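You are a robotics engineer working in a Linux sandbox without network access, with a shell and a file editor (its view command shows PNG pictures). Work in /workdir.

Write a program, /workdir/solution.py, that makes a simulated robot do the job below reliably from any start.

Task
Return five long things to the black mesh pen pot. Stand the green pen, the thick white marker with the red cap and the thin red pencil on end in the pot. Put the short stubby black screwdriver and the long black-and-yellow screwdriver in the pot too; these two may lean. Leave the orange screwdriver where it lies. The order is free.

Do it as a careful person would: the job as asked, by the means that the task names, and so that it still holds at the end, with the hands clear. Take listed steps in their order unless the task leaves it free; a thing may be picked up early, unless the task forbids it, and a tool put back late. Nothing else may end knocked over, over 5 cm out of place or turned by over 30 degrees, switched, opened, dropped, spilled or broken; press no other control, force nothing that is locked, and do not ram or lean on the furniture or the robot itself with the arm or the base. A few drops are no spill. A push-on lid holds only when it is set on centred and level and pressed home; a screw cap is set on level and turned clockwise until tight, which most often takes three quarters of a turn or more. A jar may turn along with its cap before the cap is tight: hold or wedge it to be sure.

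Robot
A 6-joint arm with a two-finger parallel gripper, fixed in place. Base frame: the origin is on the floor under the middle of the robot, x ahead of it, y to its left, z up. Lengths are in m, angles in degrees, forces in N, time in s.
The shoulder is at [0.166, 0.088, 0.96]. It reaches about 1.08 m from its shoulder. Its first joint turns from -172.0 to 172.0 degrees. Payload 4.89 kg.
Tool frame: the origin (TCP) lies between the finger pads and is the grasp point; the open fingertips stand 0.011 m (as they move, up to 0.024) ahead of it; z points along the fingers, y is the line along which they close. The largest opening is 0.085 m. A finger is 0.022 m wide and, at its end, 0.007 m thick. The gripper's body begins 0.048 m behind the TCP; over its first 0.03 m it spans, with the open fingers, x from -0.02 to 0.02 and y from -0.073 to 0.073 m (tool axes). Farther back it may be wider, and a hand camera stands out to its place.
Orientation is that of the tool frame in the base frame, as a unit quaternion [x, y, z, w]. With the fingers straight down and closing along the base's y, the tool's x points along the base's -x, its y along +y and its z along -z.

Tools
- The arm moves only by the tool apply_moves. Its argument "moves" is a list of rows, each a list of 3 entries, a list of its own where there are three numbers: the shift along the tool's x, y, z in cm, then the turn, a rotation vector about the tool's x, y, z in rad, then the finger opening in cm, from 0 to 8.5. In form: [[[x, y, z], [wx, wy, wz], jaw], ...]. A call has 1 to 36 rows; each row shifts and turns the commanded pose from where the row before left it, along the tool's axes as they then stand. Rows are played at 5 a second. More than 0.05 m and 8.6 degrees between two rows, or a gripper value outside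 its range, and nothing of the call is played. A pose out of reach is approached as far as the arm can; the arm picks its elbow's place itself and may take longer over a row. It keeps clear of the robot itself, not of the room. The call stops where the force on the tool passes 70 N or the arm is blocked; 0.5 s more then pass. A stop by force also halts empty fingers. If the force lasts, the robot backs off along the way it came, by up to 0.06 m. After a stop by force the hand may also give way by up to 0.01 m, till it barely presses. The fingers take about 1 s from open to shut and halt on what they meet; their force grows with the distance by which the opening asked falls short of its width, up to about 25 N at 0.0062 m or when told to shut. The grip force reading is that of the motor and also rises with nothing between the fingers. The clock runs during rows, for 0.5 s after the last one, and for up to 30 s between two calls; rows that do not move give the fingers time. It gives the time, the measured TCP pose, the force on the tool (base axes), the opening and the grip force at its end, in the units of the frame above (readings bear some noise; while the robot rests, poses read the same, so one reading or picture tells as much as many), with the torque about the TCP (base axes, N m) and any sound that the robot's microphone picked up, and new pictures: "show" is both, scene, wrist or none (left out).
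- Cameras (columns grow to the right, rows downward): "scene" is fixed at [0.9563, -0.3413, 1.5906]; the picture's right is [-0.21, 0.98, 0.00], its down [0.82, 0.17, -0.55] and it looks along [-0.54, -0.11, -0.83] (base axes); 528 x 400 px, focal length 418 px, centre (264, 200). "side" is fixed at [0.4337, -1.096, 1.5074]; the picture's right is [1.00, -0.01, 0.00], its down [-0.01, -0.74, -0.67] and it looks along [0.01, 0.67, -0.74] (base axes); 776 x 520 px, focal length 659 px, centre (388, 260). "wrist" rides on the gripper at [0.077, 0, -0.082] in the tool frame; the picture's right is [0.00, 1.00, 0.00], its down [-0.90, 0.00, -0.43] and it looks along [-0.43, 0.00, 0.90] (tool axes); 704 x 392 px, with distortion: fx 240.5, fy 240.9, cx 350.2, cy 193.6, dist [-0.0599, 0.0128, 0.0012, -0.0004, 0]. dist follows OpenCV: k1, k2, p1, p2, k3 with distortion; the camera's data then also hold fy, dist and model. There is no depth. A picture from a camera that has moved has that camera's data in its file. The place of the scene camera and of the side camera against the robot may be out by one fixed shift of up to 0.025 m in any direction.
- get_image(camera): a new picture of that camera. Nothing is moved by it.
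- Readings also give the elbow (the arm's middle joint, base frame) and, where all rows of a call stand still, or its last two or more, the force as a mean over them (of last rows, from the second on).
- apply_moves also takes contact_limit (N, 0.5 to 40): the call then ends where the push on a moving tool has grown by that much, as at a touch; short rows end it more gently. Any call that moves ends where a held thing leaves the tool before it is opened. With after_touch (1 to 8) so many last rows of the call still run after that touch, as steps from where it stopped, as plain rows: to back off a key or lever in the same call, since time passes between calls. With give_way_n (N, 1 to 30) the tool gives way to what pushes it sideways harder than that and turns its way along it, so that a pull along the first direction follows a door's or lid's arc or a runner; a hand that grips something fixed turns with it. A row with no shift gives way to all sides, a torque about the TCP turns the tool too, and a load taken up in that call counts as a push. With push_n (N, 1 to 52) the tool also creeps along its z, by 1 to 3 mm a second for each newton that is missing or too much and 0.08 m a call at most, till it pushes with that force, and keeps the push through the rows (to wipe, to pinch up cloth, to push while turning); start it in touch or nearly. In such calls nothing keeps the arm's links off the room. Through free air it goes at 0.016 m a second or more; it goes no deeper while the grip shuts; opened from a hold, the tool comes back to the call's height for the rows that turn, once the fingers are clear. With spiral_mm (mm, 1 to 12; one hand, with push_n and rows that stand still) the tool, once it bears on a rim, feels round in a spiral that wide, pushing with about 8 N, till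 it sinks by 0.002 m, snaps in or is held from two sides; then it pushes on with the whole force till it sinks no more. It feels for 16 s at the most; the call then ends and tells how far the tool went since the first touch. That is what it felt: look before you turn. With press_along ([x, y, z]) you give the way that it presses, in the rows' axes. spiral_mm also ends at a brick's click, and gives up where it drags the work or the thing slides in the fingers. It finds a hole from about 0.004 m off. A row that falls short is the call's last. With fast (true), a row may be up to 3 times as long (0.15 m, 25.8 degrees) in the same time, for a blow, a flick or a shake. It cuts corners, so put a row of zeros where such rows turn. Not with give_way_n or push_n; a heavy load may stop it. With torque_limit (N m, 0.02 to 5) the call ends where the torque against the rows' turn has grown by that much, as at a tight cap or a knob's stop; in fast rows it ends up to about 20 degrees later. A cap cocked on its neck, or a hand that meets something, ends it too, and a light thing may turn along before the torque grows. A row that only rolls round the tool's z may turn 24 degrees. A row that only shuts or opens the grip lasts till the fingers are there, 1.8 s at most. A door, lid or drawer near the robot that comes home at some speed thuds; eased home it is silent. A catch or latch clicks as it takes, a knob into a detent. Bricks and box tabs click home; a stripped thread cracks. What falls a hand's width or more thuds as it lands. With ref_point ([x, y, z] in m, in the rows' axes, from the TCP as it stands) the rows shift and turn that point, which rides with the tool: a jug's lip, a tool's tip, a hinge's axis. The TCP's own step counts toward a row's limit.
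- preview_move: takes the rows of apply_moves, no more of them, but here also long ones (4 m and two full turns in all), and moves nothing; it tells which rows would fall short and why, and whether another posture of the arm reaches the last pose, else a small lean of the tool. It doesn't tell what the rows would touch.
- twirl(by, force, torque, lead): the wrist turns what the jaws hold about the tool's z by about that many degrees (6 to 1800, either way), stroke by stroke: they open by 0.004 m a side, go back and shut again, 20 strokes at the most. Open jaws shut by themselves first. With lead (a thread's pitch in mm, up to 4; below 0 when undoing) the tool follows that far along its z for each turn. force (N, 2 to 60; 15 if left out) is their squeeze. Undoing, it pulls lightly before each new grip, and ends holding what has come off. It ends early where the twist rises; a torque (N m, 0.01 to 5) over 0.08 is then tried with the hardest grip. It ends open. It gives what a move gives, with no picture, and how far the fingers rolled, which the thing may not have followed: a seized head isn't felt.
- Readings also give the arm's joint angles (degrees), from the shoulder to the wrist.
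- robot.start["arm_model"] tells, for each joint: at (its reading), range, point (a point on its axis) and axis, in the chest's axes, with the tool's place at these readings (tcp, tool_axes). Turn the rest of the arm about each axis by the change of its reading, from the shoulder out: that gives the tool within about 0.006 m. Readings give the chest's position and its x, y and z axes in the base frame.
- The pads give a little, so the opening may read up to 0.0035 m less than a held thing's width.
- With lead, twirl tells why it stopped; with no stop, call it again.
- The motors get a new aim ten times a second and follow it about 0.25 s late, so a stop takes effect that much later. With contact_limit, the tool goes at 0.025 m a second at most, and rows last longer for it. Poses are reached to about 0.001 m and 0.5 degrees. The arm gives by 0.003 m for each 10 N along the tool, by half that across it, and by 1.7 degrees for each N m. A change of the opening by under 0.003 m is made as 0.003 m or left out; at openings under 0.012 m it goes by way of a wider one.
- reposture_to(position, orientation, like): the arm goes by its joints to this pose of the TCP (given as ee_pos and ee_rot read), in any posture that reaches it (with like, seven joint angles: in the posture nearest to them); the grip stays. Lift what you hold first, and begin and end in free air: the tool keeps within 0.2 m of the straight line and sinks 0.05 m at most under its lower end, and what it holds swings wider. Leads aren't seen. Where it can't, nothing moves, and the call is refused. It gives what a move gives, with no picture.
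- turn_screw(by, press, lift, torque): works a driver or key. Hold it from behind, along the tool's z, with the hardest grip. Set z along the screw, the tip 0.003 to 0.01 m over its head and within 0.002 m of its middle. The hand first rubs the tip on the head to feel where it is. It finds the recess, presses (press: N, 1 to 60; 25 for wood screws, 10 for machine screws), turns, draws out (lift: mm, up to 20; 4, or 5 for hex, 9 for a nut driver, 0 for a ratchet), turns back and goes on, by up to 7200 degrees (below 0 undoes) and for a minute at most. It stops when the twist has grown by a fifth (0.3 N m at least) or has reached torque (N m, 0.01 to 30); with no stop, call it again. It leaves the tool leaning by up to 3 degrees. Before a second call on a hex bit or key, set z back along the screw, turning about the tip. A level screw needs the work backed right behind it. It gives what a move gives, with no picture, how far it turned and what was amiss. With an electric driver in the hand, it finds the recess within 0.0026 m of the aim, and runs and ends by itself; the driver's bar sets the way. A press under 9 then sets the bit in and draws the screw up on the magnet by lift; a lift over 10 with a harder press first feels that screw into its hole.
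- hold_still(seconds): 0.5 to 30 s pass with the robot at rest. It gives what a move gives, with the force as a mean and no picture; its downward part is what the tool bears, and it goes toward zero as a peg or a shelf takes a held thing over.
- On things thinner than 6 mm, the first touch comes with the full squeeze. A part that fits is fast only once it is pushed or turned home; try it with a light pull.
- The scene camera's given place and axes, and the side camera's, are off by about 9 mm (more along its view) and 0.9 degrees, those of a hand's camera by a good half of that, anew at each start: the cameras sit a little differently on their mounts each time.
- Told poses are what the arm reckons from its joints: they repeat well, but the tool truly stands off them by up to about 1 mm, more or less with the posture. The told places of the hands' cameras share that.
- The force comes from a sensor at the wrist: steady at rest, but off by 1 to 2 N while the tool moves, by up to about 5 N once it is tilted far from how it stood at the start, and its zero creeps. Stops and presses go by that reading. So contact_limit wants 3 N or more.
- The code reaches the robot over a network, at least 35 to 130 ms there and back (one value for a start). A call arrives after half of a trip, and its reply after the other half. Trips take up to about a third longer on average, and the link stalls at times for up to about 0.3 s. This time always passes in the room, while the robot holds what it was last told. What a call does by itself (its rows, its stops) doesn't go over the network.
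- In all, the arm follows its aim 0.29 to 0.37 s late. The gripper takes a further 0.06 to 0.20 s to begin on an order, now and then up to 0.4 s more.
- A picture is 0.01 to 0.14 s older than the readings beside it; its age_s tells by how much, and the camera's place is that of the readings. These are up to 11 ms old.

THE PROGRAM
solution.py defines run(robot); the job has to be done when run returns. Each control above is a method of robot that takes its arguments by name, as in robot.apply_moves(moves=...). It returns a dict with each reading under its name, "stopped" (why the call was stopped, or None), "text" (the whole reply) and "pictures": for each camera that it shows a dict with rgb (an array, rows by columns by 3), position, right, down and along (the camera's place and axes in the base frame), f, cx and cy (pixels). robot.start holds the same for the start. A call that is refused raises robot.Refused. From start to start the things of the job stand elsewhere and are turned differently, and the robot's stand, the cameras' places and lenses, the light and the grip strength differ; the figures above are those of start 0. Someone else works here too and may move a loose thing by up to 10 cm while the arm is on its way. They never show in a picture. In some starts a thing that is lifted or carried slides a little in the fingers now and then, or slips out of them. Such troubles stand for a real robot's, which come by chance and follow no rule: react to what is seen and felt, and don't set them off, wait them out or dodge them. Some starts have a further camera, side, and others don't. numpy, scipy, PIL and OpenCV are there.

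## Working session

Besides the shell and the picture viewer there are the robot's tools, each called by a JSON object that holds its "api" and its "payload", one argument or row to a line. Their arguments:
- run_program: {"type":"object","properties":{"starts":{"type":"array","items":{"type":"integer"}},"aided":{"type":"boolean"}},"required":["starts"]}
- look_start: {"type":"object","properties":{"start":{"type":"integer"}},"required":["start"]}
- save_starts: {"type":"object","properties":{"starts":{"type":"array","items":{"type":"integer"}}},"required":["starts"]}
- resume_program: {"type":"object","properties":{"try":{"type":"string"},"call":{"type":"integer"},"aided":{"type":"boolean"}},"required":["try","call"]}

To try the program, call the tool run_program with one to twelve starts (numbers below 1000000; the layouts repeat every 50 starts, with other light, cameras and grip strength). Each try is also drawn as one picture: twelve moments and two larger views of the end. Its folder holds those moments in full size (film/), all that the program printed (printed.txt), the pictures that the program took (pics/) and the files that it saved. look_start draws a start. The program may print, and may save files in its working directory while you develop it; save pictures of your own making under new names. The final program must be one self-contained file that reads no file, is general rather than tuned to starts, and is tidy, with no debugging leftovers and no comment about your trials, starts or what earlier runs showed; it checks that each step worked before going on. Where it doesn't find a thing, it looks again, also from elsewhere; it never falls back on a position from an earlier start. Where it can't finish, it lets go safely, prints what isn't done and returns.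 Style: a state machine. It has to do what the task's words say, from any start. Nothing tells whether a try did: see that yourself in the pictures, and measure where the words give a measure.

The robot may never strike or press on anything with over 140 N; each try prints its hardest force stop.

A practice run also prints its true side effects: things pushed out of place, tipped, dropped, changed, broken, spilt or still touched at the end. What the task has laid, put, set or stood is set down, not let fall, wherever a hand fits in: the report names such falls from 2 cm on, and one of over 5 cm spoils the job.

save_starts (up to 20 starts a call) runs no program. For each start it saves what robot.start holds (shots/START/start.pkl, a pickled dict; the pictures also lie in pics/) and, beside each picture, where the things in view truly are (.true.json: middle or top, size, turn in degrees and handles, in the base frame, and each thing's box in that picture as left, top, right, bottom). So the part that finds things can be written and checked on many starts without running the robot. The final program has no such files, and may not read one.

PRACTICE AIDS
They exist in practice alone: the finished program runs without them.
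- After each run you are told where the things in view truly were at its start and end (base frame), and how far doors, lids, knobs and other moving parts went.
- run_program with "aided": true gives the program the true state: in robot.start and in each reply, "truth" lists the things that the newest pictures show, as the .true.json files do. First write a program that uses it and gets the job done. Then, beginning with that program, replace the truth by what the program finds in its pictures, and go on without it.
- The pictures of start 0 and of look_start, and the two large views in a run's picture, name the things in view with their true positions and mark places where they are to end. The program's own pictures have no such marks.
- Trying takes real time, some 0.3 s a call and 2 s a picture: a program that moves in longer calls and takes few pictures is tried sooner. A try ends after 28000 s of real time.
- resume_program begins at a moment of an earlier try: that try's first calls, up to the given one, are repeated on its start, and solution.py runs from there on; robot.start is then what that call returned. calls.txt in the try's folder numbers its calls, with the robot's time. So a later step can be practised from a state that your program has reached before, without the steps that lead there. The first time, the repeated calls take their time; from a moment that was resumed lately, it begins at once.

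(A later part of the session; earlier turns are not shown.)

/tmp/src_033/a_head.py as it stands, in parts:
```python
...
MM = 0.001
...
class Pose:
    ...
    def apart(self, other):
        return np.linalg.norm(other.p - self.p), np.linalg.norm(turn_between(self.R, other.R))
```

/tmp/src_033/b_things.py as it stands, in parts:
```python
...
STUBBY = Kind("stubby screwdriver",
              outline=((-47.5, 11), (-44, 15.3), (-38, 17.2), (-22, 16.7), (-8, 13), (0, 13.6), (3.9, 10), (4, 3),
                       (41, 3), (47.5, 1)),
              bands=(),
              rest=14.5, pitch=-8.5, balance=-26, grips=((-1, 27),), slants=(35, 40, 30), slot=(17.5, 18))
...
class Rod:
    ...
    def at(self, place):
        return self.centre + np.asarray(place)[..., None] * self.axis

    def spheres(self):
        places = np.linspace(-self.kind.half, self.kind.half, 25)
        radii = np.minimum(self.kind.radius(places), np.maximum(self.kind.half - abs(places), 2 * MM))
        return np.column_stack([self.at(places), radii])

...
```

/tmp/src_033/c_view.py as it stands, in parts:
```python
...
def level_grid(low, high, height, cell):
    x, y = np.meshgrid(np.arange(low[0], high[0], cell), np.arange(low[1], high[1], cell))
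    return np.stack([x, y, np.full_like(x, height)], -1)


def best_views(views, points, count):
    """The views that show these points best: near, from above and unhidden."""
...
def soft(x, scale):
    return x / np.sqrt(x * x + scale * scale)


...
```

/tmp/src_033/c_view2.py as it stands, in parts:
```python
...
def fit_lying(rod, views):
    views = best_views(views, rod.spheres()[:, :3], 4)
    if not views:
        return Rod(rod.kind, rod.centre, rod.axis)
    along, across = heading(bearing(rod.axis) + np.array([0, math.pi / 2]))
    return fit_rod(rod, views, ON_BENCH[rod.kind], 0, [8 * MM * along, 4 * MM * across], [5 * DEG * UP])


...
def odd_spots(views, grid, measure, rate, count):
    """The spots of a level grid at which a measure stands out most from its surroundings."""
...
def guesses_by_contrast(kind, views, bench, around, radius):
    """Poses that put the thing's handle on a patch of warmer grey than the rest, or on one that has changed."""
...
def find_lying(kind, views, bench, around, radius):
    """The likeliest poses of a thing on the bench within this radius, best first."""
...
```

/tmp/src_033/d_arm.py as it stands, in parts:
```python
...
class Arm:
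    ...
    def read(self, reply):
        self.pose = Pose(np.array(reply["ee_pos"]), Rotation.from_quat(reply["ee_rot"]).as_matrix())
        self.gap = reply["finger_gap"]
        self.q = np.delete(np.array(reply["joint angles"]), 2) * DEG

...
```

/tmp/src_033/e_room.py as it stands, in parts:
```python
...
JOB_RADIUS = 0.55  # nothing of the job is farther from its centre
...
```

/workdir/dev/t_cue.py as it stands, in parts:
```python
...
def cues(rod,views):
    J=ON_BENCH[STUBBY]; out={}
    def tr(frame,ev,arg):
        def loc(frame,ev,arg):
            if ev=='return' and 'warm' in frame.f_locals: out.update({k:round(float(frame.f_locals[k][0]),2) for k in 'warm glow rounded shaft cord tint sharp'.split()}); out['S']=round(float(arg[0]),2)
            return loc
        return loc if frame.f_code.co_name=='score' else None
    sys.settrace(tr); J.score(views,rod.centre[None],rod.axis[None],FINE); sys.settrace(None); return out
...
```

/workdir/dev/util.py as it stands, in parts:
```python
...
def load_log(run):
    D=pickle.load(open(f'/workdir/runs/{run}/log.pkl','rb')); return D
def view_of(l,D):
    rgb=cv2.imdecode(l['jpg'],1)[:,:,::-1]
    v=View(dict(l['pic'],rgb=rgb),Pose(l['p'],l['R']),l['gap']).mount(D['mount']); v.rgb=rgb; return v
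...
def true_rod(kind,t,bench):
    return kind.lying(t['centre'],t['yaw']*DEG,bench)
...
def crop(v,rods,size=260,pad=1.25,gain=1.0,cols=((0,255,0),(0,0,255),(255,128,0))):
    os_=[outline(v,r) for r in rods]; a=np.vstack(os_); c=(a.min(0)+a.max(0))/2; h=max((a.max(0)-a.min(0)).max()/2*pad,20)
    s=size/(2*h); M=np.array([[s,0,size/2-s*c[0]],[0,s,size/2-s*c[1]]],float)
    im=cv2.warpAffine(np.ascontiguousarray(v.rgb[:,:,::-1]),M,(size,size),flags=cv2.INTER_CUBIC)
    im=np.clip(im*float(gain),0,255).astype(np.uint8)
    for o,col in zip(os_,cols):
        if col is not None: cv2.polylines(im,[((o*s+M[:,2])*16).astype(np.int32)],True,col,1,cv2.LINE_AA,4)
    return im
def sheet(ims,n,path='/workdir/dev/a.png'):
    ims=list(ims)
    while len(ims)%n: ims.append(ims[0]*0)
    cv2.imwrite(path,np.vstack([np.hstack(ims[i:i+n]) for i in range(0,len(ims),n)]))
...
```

```bash
cd /workdir && cat src/c_view2.py src/e_room.py
```

```text
# ---------------------------------------------------------------- finding the long things

EDGE_SCALE = np.array([0.2, 0.15, 0.12, 0.1], np.float32)


class Probes:
    """Where to test a picture for a thing.

    Pairs of points lie either side of its outline and of the borders of its bands. A plain edge counts by how much
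    sharper it is than what lies just outside it, and any colour but its own counts against the thing.
    Points are given along the axis, towards the camera and sideways.
    """

    def __init__(self, kind, crosswise=1.0):
        rows = []  # point, step along, step sideways, room inside, bulge, map, signed, weight
        crest = []  # point, and the share of each map that may show there

        def colour_at(place):
            return next((colour for low, high, colour in kind.bands if low <= place / MM <= high), None)

        def pair(point, step, room, colour, weight, bulge=0.0):
            rows.append((*point, *step, room, bulge, colour or LIGHT, colour is not None, weight))

        for place in np.arange(-kind.half + 3 * MM, kind.half - MM, 4 * MM):
            r, colour = float(kind.radius(place)), colour_at(place)
            if abs(kind.radius(place + MM) - kind.radius(place - MM)) < 2 * MM:
                for side in (-1, 1):
                    pair((place, 0, side * r), (0, side), r, colour, 0.25 if kind.bands and colour is None else 1)
            if colour != LIGHT and colour == colour_at(place - 3 * MM) == colour_at(place + 3 * MM):
                crest.append((place, r, 0, *(3.0 * (index == colour) for index in range(WARM + 1))))
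        for low, high, colour in kind.bands:
            for place, way in ((low * MM, -1), (high * MM, 1)):
                r = float(kind.radius(place - way * 0.5 * MM))
                for angle in (-0.6, 0, 0.6) if kind.half - abs(place) > 2 * MM else ():
                    pair((place, r * math.cos(angle), r * math.sin(angle)), (way, 0), (high - low) * MM / 2, colour,
                         1.5 * crosswise)
        for way in (-1, 1):
            end = way * kind.half
            r = float(kind.radius(end))
            for angle in (-0.8, -0.3, 0.3, 0.8) if r > 3 * MM else (0,):
                pair((end, 0, r * math.sin(angle)), (way, 0), 4 * MM, colour_at(end - way * 2 * MM), crosswise,
                     -way * r * math.cos(angle))
        table = np.array(rows, float)
        self.at, self.room, self.bulge = table[:, :3], table[:, 5], np.outer(table[:, 6], [0, 1, 0])
        self.way = np.column_stack([table[:, 3], np.zeros(len(table)), table[:, 4]])
        self.map, self.signed, self.weight = table[:, 7].astype(int), table[:, 8] > 0, table[:, 9]
        self.crest, self.allowed = np.split(np.array(crest), [3], axis=1)

    def score(self, views, centres, axes, reach):
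        """For many poses at once: from about 0 on a bare bench to about 1 on the thing itself."""
        count, scale = len(self.at), EDGE_SCALE[self.map]
        index = np.arange(count)
        total = seen = stain = 0
        for view in views:
            step = reach * max(float(view.pixel_size(centres[0])), MM)
            at = self.at + np.sign(axes[0] @ (view.camera.p - centres[0])) * self.bulge
            values, clear = view.sample_round(centres, axes, np.vstack(
                [at - self.way * np.minimum(step, self.room)[:, None], at + self.way * step, at + 3 * self.way * step,
                 self.crest]))
            inside, outside, beyond = (values[:, index + part * count, self.map] for part in range(3))
            change = soft(inside - outside, scale)
            broadside = np.linalg.norm(np.cross(axes, unit(view.camera.p - centres)), axis=1, keepdims=True)
            both = clear[:, :count] * clear[:, count:2 * count] * np.minimum(2 * broadside, 1) ** 2
            sharpness = 1.5 * (abs(change) - abs(soft(outside - beyond, scale)))
            total = total + both * np.where(self.signed, change, sharpness)
            seen = seen + both
            crest = values[:, 3 * count:]
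            foreign = np.maximum(crest[..., TINT] - (crest * self.allowed).sum(axis=2), 0)
            stain = stain + (clear[:, 3 * count:] * soft(foreign, 0.15)).mean(axis=1) / len(views)
        return (total / np.maximum(seen, 1)) @ self.weight / self.weight.sum() - 0.6 * stain


class PlainLikeness:
    """Tells the stubby screwdriver, which has no colour, from a bench as dark as itself.

    Its handle has to show as a rounded body of a warmer grey with a sharp outline, and its shaft as a thin ridge
    that, unlike a cord, doesn't run on.
    """

    def __init__(self, kind):
        self.outline = Probes(kind, 2)
        s, w = (a.ravel() * MM for a in np.meshgrid(np.arange(-61, 18, 3), np.arange(-24, 25, 3)))
        handle = (s > -kind.half - 2 * MM) & (kind.radius(s) > np.maximum(abs(w), 5 * MM))
        keep = handle | (s < 0) | (abs(w) > 4 * MM)
        self.patch = np.column_stack([s, np.zeros_like(s), w])[keep]
        self.trend = np.linalg.qr(self.patch + [0, 1, 0])[0]
        self.on_handle = handle[keep]
        self.silhouette = unit(self.flat(1.0 * self.on_handle))
        self.line = np.r_[-72:-52:4, -40:0:4, 9:45:3, 54:71:4][:, None] * [MM, 0, 0]
        self.on_shaft = (self.line[:, 0] > 0) & (self.line[:, 0] < kind.half)
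        places = np.arange(-42, 2, 4) * MM
        self.flanks = [np.column_stack([places, 0 * places, side * (kind.radius(places) - 1.5 * MM)])
                       for side in (-1, 0, 1)]

    def flat(self, values):
        return values - values @ self.trend @ self.trend.T

    def score(self, views, centres, axes, reach):
        total = seen = 0
        for view in views:
            pixel = float(view.pixel_size(centres[0]))
            beside = np.array([0, 0, 2.5 * MM + reach * pixel])
            parts = [self.line - beside, self.line, self.line + beside, *self.flanks, self.patch]
            values, clear = view.sample_round(centres, axes, np.vstack(parts))
            cuts = np.cumsum([len(part) for part in parts])[:-1]
            left, line, right, near, crest, far, patch = np.split(values, cuts, axis=1)
            ridge = soft(np.maximum(abs(2 * line - left - right) - abs(left - right), 0)[..., LIGHT], 0.3)
            grey = clear[:, cuts[-1]:] * (patch[..., TINT] < 0.15)
            usual = (grey * patch[..., WARM]).sum(axis=1, keepdims=True) / (grey.sum(axis=1, keepdims=True) + 1e-3)
            warmth = self.flat(grey * (patch[..., WARM] - usual))
            glow = warmth.std(axis=1)
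            cues = [warmth @ self.silhouette / np.hypot(glow, 0.008) / math.sqrt(len(self.patch)), glow,
                    soft((crest - (near + far) / 2)[..., LIGHT], 0.2).mean(axis=1),
                    ridge[:, self.on_shaft].mean(axis=1), ridge[:, ~self.on_shaft].mean(axis=1),
                    (patch[:, self.on_handle, TINT] > 0.05).mean(axis=1),
                    self.outline.score([view], centres, axes, reach)]
            broadside = 1.05 - (axes @ unit(view.camera.p - centres[0])) ** 2
            weight = clear[:, :cuts[-1]].mean(axis=1) ** 6 * broadside ** 2 * MM / pixel
            total, seen = total + weight * np.array(cues), seen + weight
        warm, glow, rounded, shaft, cord, tint, sharp = total / (seen + 0.03)
        return (0.23 * (warm + rounded + shaft) + 0.35 * sharp
                - 0.5 * cord - 3 * np.maximum(glow - 0.06, 0) - 1.5 * np.maximum(tint - 0.03, 0))


PROBES = {kind: Probes(kind) for kind in KINDS}
ON_BENCH = {**PROBES, STUBBY: PlainLikeness(STUBBY)}


def fit_rod(rod, views, judge, pivot, shifts, turns, pull=0.0):
    """The pose near this one that fits the pictures best.

    The rod may shift along the given vectors, and turn about its pivot by the given rotation vectors; their
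    lengths are the doubts. pull is what it costs to stray that far.
    """
    def poses(offsets):
        axes = unit(rod.axis + np.cross(offsets[:, len(shifts):] @ turns, rod.axis))
        return rod.at(pivot) + offsets[:, :len(shifts)] @ shifts - pivot * axes, axes

    def score(offsets, reach):
        return judge.score(views, *poses(offsets), reach) - pull * (offsets ** 2).sum(axis=1)

    centres, axes = poses(climb(score, len(shifts) + len(turns))[None])
    return Rod(rod.kind, centres[0], axes[0], float(judge.score(views, centres, axes, FINE)[0]))


def fit_lying(rod, views):
    views = best_views(views, rod.spheres()[:, :3], 4)
    if not views:
        return Rod(rod.kind, rod.centre, rod.axis)
    along, across = heading(bearing(rod.axis) + np.array([0, math.pi / 2]))
    return fit_rod(rod, views, ON_BENCH[rod.kind], 0, [8 * MM * along, 4 * MM * across], [5 * DEG * UP])


def fit_potted(rod, views, pot):
    """How a thing stands in the pot; it may have rolled round the rim or slipped at its foot."""
    kind, up = rod.kind, np.sign(rod.axis[2])
    random = np.random.default_rng(0)
    play = POT_BORE - kind.radius(-up * (kind.half - 8 * MM))
    feet, at_rim = (np.minimum(spread * np.sqrt(random.random((7000, 1))), 1) * heading(random.random(7000) * math.tau)
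                    for spread in (1.1, 2))
    feet, at_rim = play * feet, (POT_BORE - kind.radius(up * (POT_HEIGHT - kind.half))) * at_rim
    axes = unit(at_rim + (POT_HEIGHT - POT_FLOOR) * UP - feet)
    axes[:200] = UP
    centres = pot + feet + POT_FLOOR * UP + kind.half * axes
    scores = PROBES[kind].score(views, centres, up * axes, 3)
    guesses = [rod] + [Rod(kind, centres[i], up * axes[i]) for i in np.argsort(-scores)[:3]]
    shifts, turns = np.diag([3 * MM, 3 * MM, MM]), 3 * DEG * np.eye(2, 3)
    fits = [fit_rod(guess, views, PROBES[kind], 0, shifts, turns, 0.005) for guess in guesses]
    return max(fits, key=lambda fit: fit.score - min(4 * fit.apart(rod), 0.03 if kind.bands else 0.15))


def fit_held(rod, view):
    """How a held thing sits in the fingers: as it was taken, unless it plainly shows to have slid or turned."""
    held, closing = rod.moved(view.tool), view.tool.R[:, 1]
    across = np.cross(closing, held.axis)
    firm, loose = (fit_rod(held, [view], PROBES[rod.kind], -rod.centre @ rod.axis,
                           MM * np.array([along * held.axis, sag * across, 1.5 * closing]),
                           DEG * np.array([swivel * closing, across]), pull).seen_from(view.tool)
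                   for along, sag, swivel, pull in ((3, 1, 1.5, 0.01), (5, 5, 10, 0.003)))
    return loose if loose.score > firm.score + 0.18 else Rod(rod.kind, rod.centre, rod.axis, firm.score)


def guesses_by_colour(kind, views, bench):
    """Poses that put one of the thing's coloured bands on a patch of that colour."""
    height = bench + kind.rest * MM
    bands = [band for band in kind.bands if band[2] != LIGHT and band[1] - band[0] > 10]
    places = [(low + high) * MM / 2 for low, high, _ in bands] + [(bands[0][0] + bands[-1][1]) * MM / 2]
    guesses = []
    for view in views:
        patches = ((view.maps[..., bands[0][2]] > 0.13) & (view.clear > 0)).astype(np.uint8)
        count, labels, stats, _ = cv2.connectedComponentsWithStats(cv2.dilate(patches, np.ones((3, 3), np.uint8)))
        for label in range(1, count):
            if stats[label, cv2.CC_STAT_AREA] < 30:
                continue
            points = view.on_level(view.rays(np.argwhere((labels == label) & (patches > 0))[:, ::-1]), height)
            middle = points.mean(axis=0)
            if len(points) < 8 or np.linalg.norm(middle - view.camera.p) > 3 * (view.camera.p[2] - height):
                continue
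            sizes, ways = np.linalg.eigh(np.cov(points[:, :2].T))
            if (2.5 * MM) ** 2 < sizes[1] < (0.6 * kind.half) ** 2 and sizes[0] < (14 * MM) ** 2:
                angles = bearing(ways[:, 1]) + np.arange(0, 180, 180 if sizes[1] > 9 * sizes[0] else 6) * DEG
                guesses += [best_turn(kind, [view], [middle], places, angles + flip) for flip in (0, math.pi)]
    return guesses


def warmth_in(view, grid):
    maps, clear = view.sample(grid)
    return maps[..., WARM], clear * (maps[..., TINT] < 0.12)


def change_in(view, grid):
    (now, clear), (then, was_clear) = view.sample(grid), view.earlier.sample(grid)
    return (now - then)[..., LIGHT], clear * was_clear


def odd_spots(views, grid, measure, rate, count):
    """The spots of a level grid at which a measure stands out most from its surroundings."""
    cell = grid[0, 1, 0] - grid[0, 0, 0]
    total = weights = 0
    for view in views:
        values, clear = measure(view, grid)
        clear = cv2.erode(clear, np.ones((3, 3)))
        usual, share = (cv2.GaussianBlur(layer, (0, 0), 25 * MM / cell) for layer in (values * clear, clear))
        weight = clear * unit(view.camera.p - grid)[..., 2] ** 4
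        total, weights = total + weight * rate(values - usual / (share + 1e-3)), weights + weight
    return [grid[at] for at in peaks(cv2.GaussianBlur(total / (weights + 0.2), (0, 0), 8 * MM / cell), count, 9)]


def guesses_by_contrast(kind, views, bench, around, radius):
    """Poses that put the thing's handle on a patch of warmer grey than the rest, or on one that has changed."""
    grid = level_grid(around - radius, around + radius, bench + kind.rest * MM, 3 * MM)
    spots = odd_spots(views, grid, warmth_in, lambda x: soft(x, 0.03), int(50 * radius))
    retaken = [view for view in views if view.earlier]
    if retaken:
        spots += odd_spots(retaken, grid, change_in, lambda x: soft(x, 0.2) ** 2, int(20 * radius))
    shifts = level_grid((-12 * MM,) * 2, (13 * MM,) * 2, 0, 6 * MM).reshape(-1, 3)
    return [best_turn(kind, near, spot + shifts, [kind.balance * MM], np.arange(0, 360, 10) * DEG)
            for spot in spots for near in [best_views(views, spot[None], 2)] if near]


def best_turn(kind, views, spots, places, angles):
    """The best of the lying poses that have one of these places of the thing over one of these spots."""
    centres = np.array([spot - place * heading(angles) for spot in spots for place in places]).reshape(-1, 3)
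    axes = np.tile(kind.lying_axis(angles), (len(spots) * len(places), 1))
    scores = ON_BENCH[kind].score(views, centres, axes, 3)
    best = int(np.argmax(scores))
    return Rod(kind, centres[best], axes[best], float(scores[best]))


def find_lying(kind, views, bench, around, radius):
    """The likeliest poses of a thing on the bench within this radius, best first."""
    if not views:
        return []
    if kind.bands:
        guesses = guesses_by_colour(kind, views, bench)
    else:
        guesses = guesses_by_contrast(kind, views, bench, around, radius)
    chosen = []
    for guess in sorted(guesses, key=lambda rod: -rod.score):
        if np.linalg.norm((guess.centre - around)[:2]) < radius and all(guess.apart(rod) > 0.015 for rod in chosen):
            chosen.append(guess)
    return sorted((fit_lying(guess, views) for guess in chosen[:8]), key=lambda rod: -rod.score)


# ---------------------------------------------------------------- the room

CLUTTER_HEIGHT = 0.04  # what else lies about near the job is no taller
JOB_RADIUS = 0.55  # nothing of the job is farther from its centre
RAISED = 0.11
STRAY = 0.1  # someone else may have moved a thing this far
STAND_MIDDLE, STAND_HALF, STAND_DROP = np.array([0.025, 0.0]), np.array([0.155, 0.18]), 0.163
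MAST, MAST_RADIUS = np.array([-0.088, -0.13]), 0.055  # the robot's own mast, with the berth that the arm gives it


def place_spheres(spheres, pose):
    return np.column_stack([pose.apply(spheres[:, :3]), spheres[:, 3]])


def gap_between(a, b):
    """Least distance between two sets of spheres."""
    return float((np.linalg.norm(a[:, None, :3] - b[None, :, :3], axis=2) - a[:, None, 3] - b[None, :, 3]).min())


class Room:
    """What is known to stand where, and how clear of it a pose keeps."""

    def __init__(self, kin):
        self.kin = kin
        self.bench = BENCH_HEIGHT
        self.centre = None  # of the part of the bench where the job is
        self.pot = None  # middle of its underside
        self.pot_found = False  # at the latest look for it
        self.lying = {}
        self.potted = {}
        self.first_seen = {}
        self.last_seen = {}
        self.lookalikes = {kind: [] for kind in KINDS}  # poses at which a thing seemed to be, but couldn't be taken
        self.unreached = []  # poses at which the held thing couldn't be laid

    def note_lying(self, rod):
        self.lying[rod.kind] = self.last_seen[rod.kind] = rod
        self.first_seen.setdefault(rod.kind, rod)

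    def doubt(self, kind):
        """Have a thing looked for anew, with less trust in what it was taken to be."""
        self.lookalikes[kind].append(self.lying.pop(kind))

    def doubts(self, rod):
        return sum(rod.apart(wrong) < 0.03 for wrong in self.lookalikes[rod.kind])

    def note_lost(self, rod):
        """A thing has left the fingers here. Over the pot, it is taken to have fallen in; returns whether it is."""
        kind = rod.kind
        if math.dist(rod.centre[:2], self.pot[:2]) < 2 * POT_RADIUS and rod.centre[2] > self.bench + CLUTTER_HEIGHT:
            self.potted[kind] = Rod(kind, self.pot + kind.half * UP, math.copysign(1, rod.axis[2]) * UP)
        else:
            self.last_seen[kind] = kind.lying(rod.centre, bearing(rod.axis), self.bench)
        return kind in self.potted

    def note_pot(self, place):
        for rod in self.potted.values():
            rod.centre = rod.centre + place - self.pot
        self.pot = place

    def pot_gap(self, spheres, hollow=False):
        if self.pot is None:
            return 1.0
        local = spheres[:, :3] - self.pot
        radius = np.hypot(local[:, 0], local[:, 1])
        sideways = np.maximum(radius - POT_RADIUS, POT_BORE - radius if hollow else 0)
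        return float((np.hypot(np.maximum(sideways, 0), np.maximum(local[:, 2] - POT_HEIGHT, 0)) - spheres[:, 3]).min())

    def things_gap(self, spheres, skip=None):
        rods = [rod for kind, rod in {**self.last_seen, **self.potted}.items() if kind is not skip]
        return min([gap_between(spheres, rod.spheres()) for rod in rods], default=1.0)

    def stand_gap(self, spheres):
        beside = np.linalg.norm(np.maximum(abs(spheres[:, :2] - STAND_MIDDLE) - STAND_HALF, 0), axis=1)
        plate = np.hypot(beside, np.maximum(spheres[:, 2] - (self.kin.base[2] - STAND_DROP), 0))
        local = spheres[:, :3] - self.kin.base
        column = np.hypot(np.hypot(local[:, 0], local[:, 1]), np.maximum(local[:, 2], 0)) - 0.08
        return float((np.minimum(plate, column) - spheres[:, 3]).min())

    def clears_mast(self, q):
        links = self.kin.forward(q)[1]
        return (np.linalg.norm(links[:, :2] - MAST, axis=1) - links[:, 3]).min() > MAST_RADIUS

    def arm_fits(self, pose):
        q = self.kin.joints(pose)
        if q is None:
            return False
        links = self.kin.forward(q)[1]
        return bool((links[:, 2] - links[:, 3]).min() > self.bench + CLUTTER_HEIGHT and self.stand_gap(links) > 0.025
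                    and self.clears_mast(q) and min(self.pot_gap(links), self.things_gap(links)) > 0.015)

    def hand_gap(self, pose, opening, skip=None, hollow=False):
        hand = place_spheres(hand_spheres(opening), pose)
        return min(self.pot_gap(hand, hollow), self.things_gap(hand, skip))

    def pot_top(self):
        return max([self.bench + POT_HEIGHT] + [rod.spheres()[:, 2].max() for rod in self.potted.values()])

    def headroom(self, spheres):
        """How far these spheres are above where anything could be in their way."""
        near = True if self.pot is None else (np.linalg.norm(spheres[:, :2] - self.pot[:2], axis=1) - spheres[:, 3]
                                              < POT_RADIUS + STRAY)
        floor = np.where(near, self.pot_top() + 0.02, self.bench + CLUTTER_HEIGHT + 0.02)
        return float((spheres[:, 2] - spheres[:, 3] - floor).min())

    def above(self, pose, load, least=RAISED):
        """The pose straight above this one from which the hand can swing away."""
        return pose.shifted(max(least, -self.headroom(place_spheres(load, pose))) * UP)

    def postures_between(self, start, goal):
        """The wrist turns evenly, while the tool keeps as near to the straight line as it can."""
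        even = np.linspace(start, goal, int(abs(goal - start).max() / (3 * DEG)) + 2)
        poses = [self.kin.forward(q)[0] for q in even]
        direct = np.linspace(poses[0].p, poses[-1].p, len(even))
        for share in (1, 0.5):
            line = [self.kin.joints(pose.shifted(share * (p - pose.p))) for pose, p in zip(poses, direct)]
            if all(q is not None and self.clears_mast(q) for q in line) and abs(np.diff(line, axis=0)).max() < 9 * DEG:
                return np.array(line)
        return even

    def swing(self, start, goal, load):
        """A path between two postures, arched over whatever is in the way.

        load holds the spheres of the hand and of what it carries. The path comes in rows of a playable size.
        """
        line = self.postures_between(start, goal)
        count = len(line)
        by_shoulder = np.clip(line[:, 1:2] / (30 * DEG), 0, 1)  # an upright upper arm leaves it to the elbow
        rise = by_shoulder * [0, -1, 0, -1, 0, 0] + (1 - by_shoulder) * [0, 0, -1, -1, 0, 0]
        need = np.zeros(count)
        for i, q in enumerate(line):
            for need[i] in np.arange(0, 40, 1.0) * DEG:
                pose, links = self.kin.forward(q + need[i] * rise[i])
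                spheres = np.vstack([links, place_spheres(load, pose)])
                if self.headroom(spheres) >= 0 and self.stand_gap(spheres) > 0.02:
                    break
        steps = abs(np.arange(count)[:, None] - np.arange(count))
        arch = np.maximum((need - 0.7 * DEG * steps).max(axis=1), 0)
        corners = np.vstack([start, line + arch[:, None] * rise, goal])
        path, last = [], self.kin.forward(start)[0]
        for a, b in zip(corners, corners[1:]):
            for q in np.linspace(a, b, int(abs(b - a).max() / (0.4 * DEG)) + 2)[1:]:
                pose = self.kin.forward(q)[0]
                distance, angle = last.apart(pose)
                if distance > 0.03 or angle > 6.5 * DEG:
                    path.append(pose)
                    last = pose
        return path + [self.kin.forward(goal)[0]]
```

```bash
cd /workdir && cat dev/util.py dev/t_pics.py dev/t_thing.py dev/t_false.py dev/t_cue.py; cat dev/trace.py
```

```text
exec(open('/workdir/dev/load.py').read())
def load_log(run):
    D=pickle.load(open(f'/workdir/runs/{run}/log.pkl','rb')); return D
def view_of(l,D):
    rgb=cv2.imdecode(l['jpg'],1)[:,:,::-1]
    v=View(dict(l['pic'],rgb=rgb),Pose(l['p'],l['R']),l['gap']).mount(D['mount']); v.rgb=rgb; return v
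KN={k.name:k for k in KINDS}
def true_rod(kind,t,bench):
    return kind.lying(t['centre'],t['yaw']*DEG,bench)
def outline(v,rod):
    pl=np.linspace(-rod.kind.half,rod.kind.half,96); side=unit(np.cross(rod.axis,v.camera.p-rod.centre))
    r=rod.kind.radius(pl)[:,None]
    return v.project(np.vstack([rod.at(pl)+r*side,(rod.at(pl)-r*side)[::-1]]))
def crop(v,rods,size=260,pad=1.25,gain=1.0,cols=((0,255,0),(0,0,255),(255,128,0))):
    os_=[outline(v,r) for r in rods]; a=np.vstack(os_); c=(a.min(0)+a.max(0))/2; h=max((a.max(0)-a.min(0)).max()/2*pad,20)
    s=size/(2*h); M=np.array([[s,0,size/2-s*c[0]],[0,s,size/2-s*c[1]]],float)
    im=cv2.warpAffine(np.ascontiguousarray(v.rgb[:,:,::-1]),M,(size,size),flags=cv2.INTER_CUBIC)
    im=np.clip(im*float(gain),0,255).astype(np.uint8)
    for o,col in zip(os_,cols):
        if col is not None: cv2.polylines(im,[((o*s+M[:,2])*16).astype(np.int32)],True,col,1,cv2.LINE_AA,4)
    return im
def sheet(ims,n,path='/workdir/dev/a.png'):
    ims=list(ims)
    while len(ims)%n: ims.append(ims[0]*0)
    cv2.imwrite(path,np.vstack([np.hstack(ims[i:i+n]) for i in range(0,len(ims),n)]))
def label(im,t,y=14): cv2.putText(im,str(t),(3,y),0,0.45,(0,255,255),1); return im
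def strip(v,rod,L=0.11,W=0.018,res=0.2*MM,gain=1.3):
    s,w=np.meshgrid(np.arange(-L,L,res),np.arange(-W,W,res)); side=unit(np.cross(rod.axis,v.camera.p-rod.centre))
    px=v.project(rod.at(s)+w[...,None]*side)
    im=cv2.remap(np.ascontiguousarray(v.rgb[:,:,::-1]),px,None,cv2.INTER_CUBIC); im=np.clip(im*float(gain),0,255).astype(np.uint8)
    for x in range(-100,101,10): cv2.line(im,(int((x*MM+L)/res),0),(int((x*MM+L)/res),8 if x%50 else 16),(0,255,255),1)
    return im
def all_logs(pats=('012','013')):
    for p in pats:
        for f in sorted(glob.glob(f'/workdir/runs/{p}*/log.pkl')): yield f.split('/')[-2],pickle.load(open(f,'rb'))
exec(open('/workdir/dev/util.py').read())
ims=[]
for a in sys.argv[1:]:
    run,ns=a.split(':'); D=load_log(run)
    for n in map(int,ns.split(',')):
        l=min(D['log'],key=lambda l:abs(l['n']-n)); v=view_of(l,D)
        ims.append(label(cv2.resize(np.clip(v.rgb[:,:,::-1]*1.2,0,255).astype(np.uint8),(598,333),interpolation=cv2.INTER_AREA),'%s %d'%(run[-2:],l['n'])))
        print(run,l['n'],{k[:6]:(np.round(t['centre'],3).tolist(),t.get('yaw')) for k,t in l['truth'].items() if k in('stubby screwdriver','flat screwdriver')})
sheet(ims,2)
exec(open('/workdir/dev/util.py').read())
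D=load_log(sys.argv[1]); kind=KN[sys.argv[2]]; lo,hi=int(sys.argv[3]),int(sys.argv[4]); ims=[]
for l in D['log']:
    t=l['truth'].get(TN[kind.name])
    if lo<=l['n']<=hi and t:
        v=view_of(l,D); r=true_rod(kind,t,D['bench'])
        if v.sees(r.spheres()[:,:3])>0.7 and len(ims)<6:
            f=fit_lying(r,[v]); ims.append(label(crop(v,[r,f],330,1.6,1.2,(None,(0,0,255))),'%d %.2f'%(l['n'],f.score))); last=t
print(last); sheet(ims,3)
exec(open('/workdir/dev/util.py').read())
import collections
R=collections.defaultdict(list); pats=sys.argv[1:]
for run,D in all_logs(pats):
    L=D['log']; bench=D['bench']; groups=[]; 
    for st,g in itertools.groupby(L,key=lambda l:(l['state'],l['kind'])):
        g=list(g)
        if st[0]=='survey': groups.append(g)
        elif st[0]=='search' and len(g)>=9 and len(groups)<3: groups.append(g[-9:])
    for g in groups:
        vs=[view_of(l,D) for l in g]; T={}
        for l in g: T.update(l['truth'])
        if 'pen pot' not in T: continue
        pot=np.append(T['pen pot']['centre'][:2],bench); rods=[Rod(KN[k],*v) for k,v in g[-1]['potted'].items()]
        ms=[v.without(*rods,solids=[pot+RING_POINTS]) for v in vs]; c=np.array([.5,-.55,bench])
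        for k in KINDS:
            t=T.get(TN[k.name])
            for name,views in(('plain',vs),('masked',ms)):
                F=[r for r in find_lying(k,views,bench,c,.55) if np.hypot(*(r.centre-pot)[:2])>.04]
                true=[r for r in F if t and math.dist(r.centre[:2],t['centre'][:2])<.02 and t['centre'][2]<.78]
                others=[true_rod(o,T[TN[o.name]],bench) for o in KINDS if TN[o.name] in T and T[TN[o.name]]['centre'][2]<.78]
                false=[r for r in F if not any(r.overlap(o)>.3 for o in others)]
                if t and t['centre'][2]<.78 and t['centre'][2]>.7: R[k.name,name,'true'].append(max([r.score for r in true],default=0))
                R[k.name,name,'false'].append(max([r.score for r in false],default=0))
pickle.dump(dict(R),open('/tmp/false_%s.pkl'%pats[0],'wb'))
exec(open('/workdir/dev/util.py').read())
import inspect
src=open('/workdir/src/c_view2.py').read()
def cues(rod,views):
    J=ON_BENCH[STUBBY]; out={}
    def tr(frame,ev,arg):
        def loc(frame,ev,arg):
            if ev=='return' and 'warm' in frame.f_locals: out.update({k:round(float(frame.f_locals[k][0]),2) for k in 'warm glow rounded shaft cord tint sharp'.split()}); out['S']=round(float(arg[0]),2)
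            return loc
        return loc if frame.f_code.co_name=='score' else None
    sys.settrace(tr); J.score(views,rod.centre[None],rod.axis[None],FINE); sys.settrace(None); return out
if __name__=='__main__':
  D=load_log(sys.argv[1]); ims=[]
  for n in map(int,sys.argv[2].split(',')):
    l=min(D['log'],key=lambda l:abs(l['n']-n)); v=view_of(l,D); t=l['truth']['stubby screwdriver']; print(t)
    r=true_rod(STUBBY,t,D['bench']); f=fit_lying(r,[v]); print(n,cues(r,[v]),cues(f,[v]),round(f.apart(r)*1000,1))
    o=true_rod(DRIVER,l['truth']['flat screwdriver'],D['bench']); w=v.without(o); g=fit_lying(r,[w]); print('  masked',cues(g,[w]),round(g.apart(r)*1000,1))
    ims.append(crop(v,[r,f],400))
  sheet(ims,3)


# ---- development tracing (not part of the final program)
import pickle, time, traceback
TN={'stubby screwdriver':'stubby screwdriver','marker':'marker pen','pen':'pen','pencil':'pencil','long screwdriver':'flat screwdriver'}
SHORT={STUBBY:'stub',MARKER:'mark',PEN:'pen',PENCIL:'pncl',DRIVER:'drvr'}
class Spy:
    def __init__(s,robot): s.r=robot; s.T={t['name']:t for t in robot.start.get('truth',[])}; s.fresh=set(); s.t=0; s.n=0; s.log=[]; s.state=''
    def __getattr__(s,k): return getattr(s.r,k)
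    def apply_moves(s,**k):
        s.n+=1; r=s.r.apply_moves(**k); s.t=r['time']
        if r['stopped'] and 'contact_limit' in k: s.touch(r)
        if r.get('sound'): s.say('SOUND %s'%r['sound'])
        return r
    def get_image(s,**k):
        s.n+=1; r=s.r.get_image(**k); s.fresh={t['name'] for t in r.get('truth',[])}; s.T.update({t['name']:t for t in r.get('truth',[])}); s.pic=r['pictures'][k['camera']]; return r
    def say(s,x): LOGF.write('%4d %5.0f %-8s %s\n'%(s.n,s.t,s.state,x)); LOGF.flush()
def true_lean(t):
    L=t['size'][0]; h=t['foot_top_z'][1]-t['foot_top_z'][0]
    return max(abs(90-t['tilt']),math.acos(min(h/L,1))/DEG)
def run(robot):
    global LOGF
    LOGF=open('trace.txt','w'); spy=Spy(robot)
    if robot.start['time']>1:
        st=dict(robot.start); st['pictures']={c:robot.get_image(camera=c)['pictures'][c] for c in('scene','wrist')}; spy.start=st; print('resumed',sorted(robot.start))
    job=Job(spy); room=job.room; eyes=job.eyes; arm=job.arm
    def err(rod):
        t=spy.T.get(TN[rod.kind.name])
        if t is None or t['name'] not in spy.fresh: return ''
        e=(rod.centre-t['centre'])*1000; side=unit(np.cross(UP,rod.axis))
        return 'err %.0f %.0f %.0f yaw %.0f'%(e@rod.axis,e@side,e@np.cross(rod.axis,side),(bearing(rod.axis)/DEG-t['yaw']+180)%360-180)
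    def touch(r):
        pose=Pose(np.array(r['ee_pos']),Rotation.from_quat(r['ee_rot']).as_matrix())
        if spy.state=='insert': spy.say('  touch foot %s F %s'%(np.round((arm.held.moved(pose).at(job.grip.end*job.kind.half)-room.pot-POT_FLOOR*UP)*1000),r['contact_force']))
        elif spy.state=='take' and job.kind in room.lying: spy.say('  touch dz %.1f F %s'%((pose.p[2]-job.grip.pose(room.lying[job.kind],room.bench).p[2])*1000,r['contact_force']))
        else: spy.say('  touch z %.0f F %s'%((pose.p[2]-room.bench)*1000,r['contact_force']))
    spy.touch=touch; g0=globals(); g0['MAX_TROUBLES']=30
    def wrap_state(name):
        f=getattr(job,name)
        def g():
            spy.state=name
            try: n=f()
            except Exception as e:
                spy.say('TROUBLE %s %r gap %.1f at %s'%(job.kind and SHORT[job.kind],e,arm.gap*1000,arm.pose.p.round(3))); raise
            if name=='survey': spy.say('bench %.4f mount %s'%(room.bench,np.round(eyes.mount*1000,1)))
            if name=='approach' and n.__name__!='nudge': spy.say('%s end %d slant %.0f potting %d -> %s'%(SHORT[job.kind],job.grip.end,job.grip.slant/DEG,job.grip.potting,n.__name__))
            if name in('take','straighten','make_room'): spy.say('slant %.0f place %.0f '%(job.grip.slant/DEG,job.grip.place/MM)+'gap %.1f'%(arm.gap*1000))
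            if name=='carry': spy.say('held %.2f -> %s'%(arm.held.score,n.__name__))
            if name=='nudge': spy.say('NUDGED')
            if name=='carry' and n.__name__=='insert':
                ah=bearing(room.pot-arm.kin.base)-8*DEG; spy.say('slot r %.0f az %.0f hand %.0f -> %s'%(job.slot.radius*1000,(job.slot.angle-ah)/DEG,(job.slot.hand-ah)/DEG,n.__name__))
            if name=='insert': spy.say('-> %s'%n.__name__)
            if name=='verify':
                ah=bearing(room.pot-arm.kin.base)-8*DEG
                for k,r in room.potted.items():
                    t=spy.T.get(TN[k.name]); spy.say('  %s %.2f lean %.0f az %.0f %s %s'%(SHORT[k],r.score,r.lean()/DEG,((bearing(r.axis*np.sign(r.axis[2]))-ah)/DEG+180)%360-180,err(r),'true %.0f'%true_lean(t) if t else ''))
            return n
        g.__name__=name; setattr(job,name,g)
    for name in STATES: wrap_state(name)
    f_loc=eyes.locate
    def locate(kind,views,around,radius,*a):
        ok=f_loc(kind,views,around,radius,*a); r=room.lying.get(kind)
        spy.say('locate %s %s'%(SHORT[kind],'%.2f %s %s'%(r.score,r.centre[:2].round(3),err(r)) if ok else 'NO %s'%[round(x.score,2) for x in find_lying(kind,views,room.bench,around,radius)[:3]]))
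        t=spy.T.get(TN[kind.name])
        if CHEAT and kind is STUBBY and t and t['name'] in spy.fresh|{spy.state=='survey' and t['name']}:
            r=kind.lying(t['centre'],t['yaw']*DEG,room.bench)
            if np.linalg.norm((r.centre-around)[:2])<radius: room.note_lying(r); return True
        return ok
    eyes.locate=locate
    f_tr=eyes.track
    def track(rod,views):
        ok=f_tr(rod,views); r=room.lying.get(rod.kind); t=spy.T.get(TN[rod.kind.name])
        if CHEAT and rod.kind is STUBBY and t and t['name'] in spy.fresh: room.note_lying(STUBBY.lying(t['centre'],t['yaw']*DEG,room.bench)); return True
        return ok
    eyes.track=track
    g_=globals(); f_fit=g_['fit_pot']; last=[]
    def fit_pot2(*a): r=f_fit(*a); last.append(r); return r
    g_['fit_pot']=fit_pot2
    for nm in ('locate_pot','pot_strayed'):
        def h(*a,f=getattr(eyes,nm),nm=nm):
            last.clear(); ok=f(*a); p,sc=max(last or [(room.pot,0)],key=lambda r:r[1]); t=spy.T.get('pen pot')
            spy.say('%s %s %.2f %s'%(nm,'ok' if ok==(nm=='locate_pot') else 'NO',sc,'err %s'%np.round((p-t['centre'])[:2]*1000) if t else p[:2].round(3)))
            return ok
        setattr(eyes,nm,h)
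    if DROPS:
        rs=np.random.default_rng(int(robot.start['pictures']['wrist']['rgb'].sum())%1000); todo=[KINDS[i] for i in rs.choice(5,DROPS,replace=False)]; f_ps=eyes.pot_strayed
        def ps():
            r=f_ps()
            if job.kind in todo:
                todo.remove(job.kind); spy.say('TEST DROP %s'%SHORT[job.kind])
                robot.apply_moves(moves=[[[0,0,0],[0,0,0],arm.gap*100+1.5]]); arm.set_opening(0)
            return r
        eyes.pot_strayed=ps
    if LATE:
        late=[LATE[int(robot.start['pictures']['wrist']['rgb'].sum())%len(LATE)]]; f_w=job.wanted; spy.say('TEST LATE %s'%SHORT[late[0]])
        def wanted(k):
            if len(room.potted)>=4: late.clear()
            return k not in late and f_w(k)
        job.wanted=wanted
    if PLANT:
        rs=np.random.default_rng(int(robot.start['pictures']['wrist']['rgb'].sum())%1000); left=[PLANT[1]]; f_c=job.carry; pk=PLANT[0]
        job.wanted=lambda k:k is pk and left[0]>=0 and job.tries[k]<MAX_TRIES
        def carry():
            left[0]-=1
            if left[0]<0: job.laid=room.first_seen[pk]; return job.lay
            for _ in range(300):
                spot=room.pot+rs.uniform(.08,.24)*heading(bearing(room.pot-arm.kin.base)+rs.uniform(-2,2)); lie=pk.lying(spot,rs.uniform(0,7),room.bench+.03)
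                if job.grip.fits(room,lie,.02) and room.pot_gap(lie.spheres())>.01: break
            pose=job.grip.pose(lie,room.bench+.03); spy.state='plant'; spy.say('TEST PLANT %s'%spot[:2].round(3))
            eyes.swing_to(room.above(pose,arm.load(),0)); arm.straight(pose,touch=4); job.let_go(); job.draw_out(); job.tries[pk]=1
            room.last_seen[pk]=pk.lying(spot+.12*unit(room.centre-spot),0,room.bench); return job.choose
        job.carry=carry
    f_snap=eyes.snap
    def snap():
        before=arm.held; v=f_snap()
        spy.log.append(dict(first={k.name:(r.centre,r.axis) for k,r in room.first_seen.items()},centre=room.centre,n=spy.n,state=spy.state,kind=job.kind and job.kind.name,jpg=cv2.imencode('.png',spy.pic['rgb'][:,:,::-1])[1],pic={k:x for k,x in spy.pic.items() if k!='rgb'},p=arm.pose.p,R=arm.pose.R,gap=arm.gap,truth={k:spy.T[k] for k in spy.fresh},
            before=before and (before.centre,before.axis),held=arm.held and (arm.held.centre,arm.held.axis),pot=room.pot,potted={k.name:(r.centre,r.axis) for k,r in room.potted.items()},end=job.grip and job.grip.end))
        return v
    eyes.snap=snap
    try: job.run()
    except Exception: spy.say(traceback.format_exc()); raise
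    finally:
        if SAVE: pickle.dump(dict(log=spy.log,mount=eyes.mount,bench=room.bench),open('log.pkl','wb'))
SAVE=True
CHEAT=False
DROPS=0
PLANT=None
LATE=[]
STATES=[n for n in 'survey choose search_pot search search_in_pot approach take lay put_back carry insert release verify recover straighten make_room nudge'.split() if hasattr(Job,n)]
```

```bash
cd /workdir && python3 dev/t_pics.py 033_start131:22,25,53,56,101,104 && cat dev/load.py
```

```text
033_start131 22 {'stubby': ([0.467, -0.723, 0.766], 64.0), 'flat s': ([0.3, -0.635, 0.765], -180.0)}
033_start131 25 {'stubby': ([0.467, -0.723, 0.766], 64.0), 'flat s': ([0.3, -0.635, 0.765], -180.0)}
033_start131 53 {'stubby': ([0.467, -0.723, 0.766], 64.0), 'flat s': ([0.3, -0.635, 0.765], -180.0)}
033_start131 56 {'stubby': ([0.467, -0.723, 0.766], 64.0), 'flat s': ([0.3, -0.635, 0.765], -180.0)}
033_start131 101 {'stubby': ([0.467, -0.723, 0.766], 64.0), 'flat s': ([0.3, -0.635, 0.765], -180.0)}
033_start131 104 {'stubby': ([0.467, -0.723, 0.766], 64.0), 'flat s': ([0.3, -0.635, 0.765], -180.0)}
import glob,pickle,json,sys,time
import numpy as np
for _f in sorted(glob.glob('/workdir/src/*.py')): exec(compile(open(_f).read(),_f,'exec'))
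TN={'stubby screwdriver':'stubby screwdriver','marker':'marker pen','pen':'pen','pencil':'pencil','long screwdriver':'flat screwdriver'}
def truth_of(i):
    T={}
    for f in glob.glob(f'/workdir/shots/{i}/pics/*.true.json'):
        for t in json.load(open(f))['things']: T[t['name']]=t
    return T
def start_of(i): return pickle.load(open(f'/workdir/shots/{i}/start.pkl','rb'))
```

View /workdir/dev/a.png

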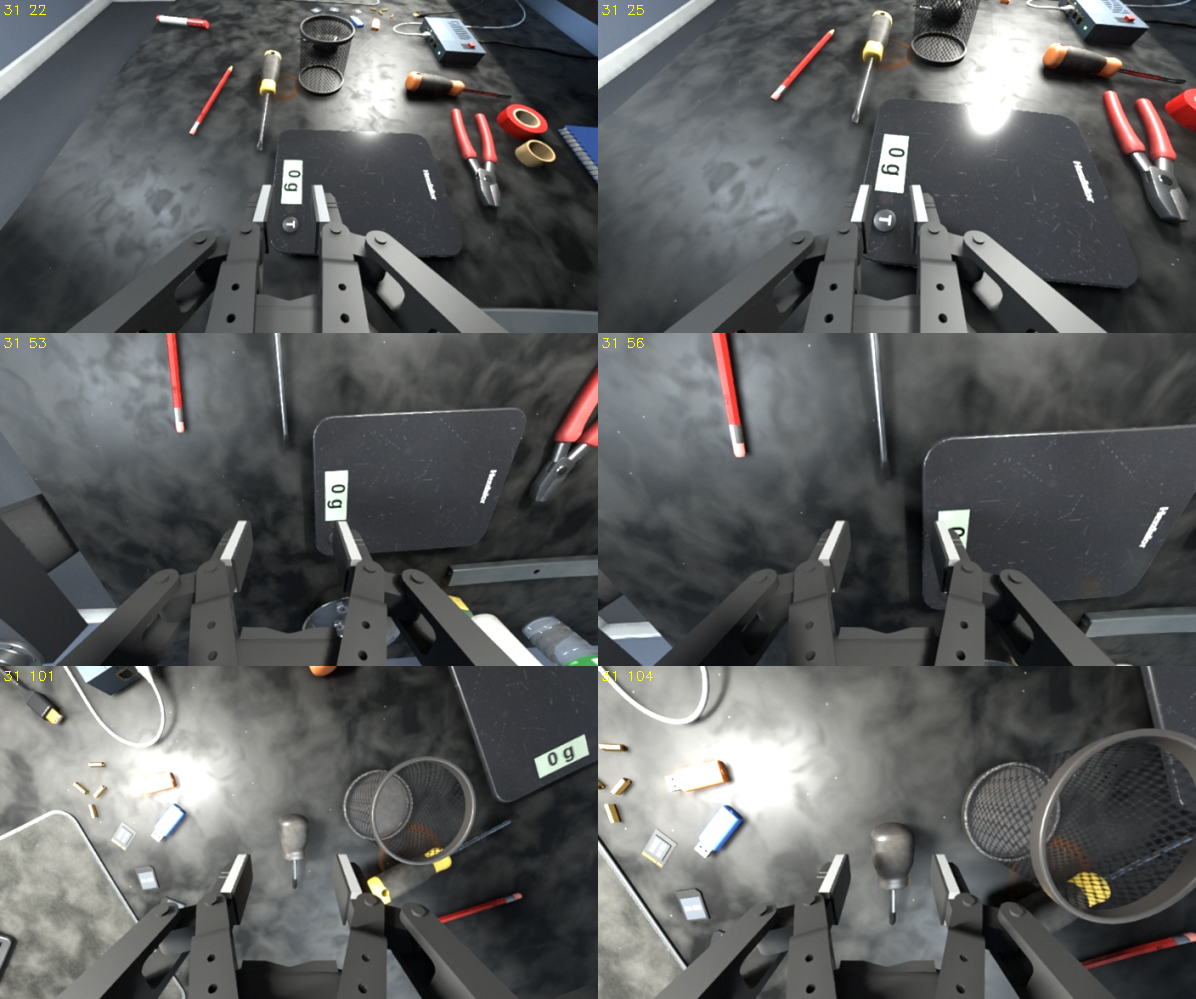

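```bash
cd /workdir && cat > dev/t_131.py <<'E'
exec(open('/workdir/dev/t_cue.py').read().split("if __name__")[0])
D=load_log(sys.argv[1]); L=[l for l in D['log'] if l['state']=='survey']; vs=[view_of(l,D) for l in L]; T={}
for l in L: T.update(l['truth'])
r=true_rod(STUBBY,T['stubby screwdriver'],D['bench']); c=D['log'][-1]['centre']
f=fit_lying(r,vs); print('true fit',f.score,f.apart(r)); bv=best_views(vs,r.spheres()[:,:3],4); print(cues(f,bv))
grid=level_grid(c-JOB_RADIUS,c+JOB_RADIUS,D['bench']+.0145,3*MM)
sp=odd_spots(vs,grid,warmth_in,lambda x:soft(x,.03),150)
print([(i,round(math.dist(s,r.at(-.026))*1000)) for i,s in enumerate(sp) if math.dist(s,r.at(-.026))<.04])
G=guesses_by_contrast(STUBBY,vs,D['bench'],c,JOB_RADIUS); G.sort(key=lambda g:-g.score)
print([(round(g.score,2),round(g.apart(r)*1000)) for g in G[:14]])
F=find_lying(STUBBY,vs,D['bench'],c,JOB_RADIUS)
for g in F[:3]: print(g.centre.round(3),cues(g,best_views(vs,g.spheres()[:,:3],4)))
sheet([crop(v,[r],300,2,1.,(None,)) for v in bv]+[crop(v,[F[0]],300,2) for v in best_views(vs,F[0].spheres()[:,:3],4)],4)
E
python3 dev/t_131.py 033_start131; ls runs | wc -l; ls runs/*/log.pkl | wc -l; nproc
```

```text
true fit 0.7175404515448182 0.003179635468290247
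{'warm': 0.5, 'glow': 0.02, 'rounded': 0.78, 'shaft': 0.82, 'cord': 0.01, 'tint': 0.0, 'sharp': 0.69, 'S': 0.72}
[(32, 11)]
[(0.46, 427), (0.45, 430), (0.43, 329), (0.39, 446), (0.38, 693), (0.37, 648), (0.34, 321), (0.34, 233), (0.34, 426), (0.32, 358), (0.31, 447), (0.3, 372), (0.29, 685), (0.29, 508)]
[ 0.106 -0.687  0.765] {'warm': 0.58, 'glow': 0.02, 'rounded': 0.79, 'shaft': 0.4, 'cord': 0.06, 'tint': 0.0, 'sharp': 0.41, 'S': 0.52}
[ 0.515 -0.959  0.765] {'warm': 0.19, 'glow': 0.05, 'rounded': 0.54, 'shaft': 0.73, 'cord': 0.0, 'tint': 0.0, 'sharp': 0.38, 'S': 0.47}
[ 0.19  -0.648  0.765] {'warm': 0.45, 'glow': 0.03, 'rounded': 0.5, 'shaft': 0.47, 'cord': 0.02, 'tint': 0.0, 'sharp': 0.17, 'S': 0.38}
162
154
2
```

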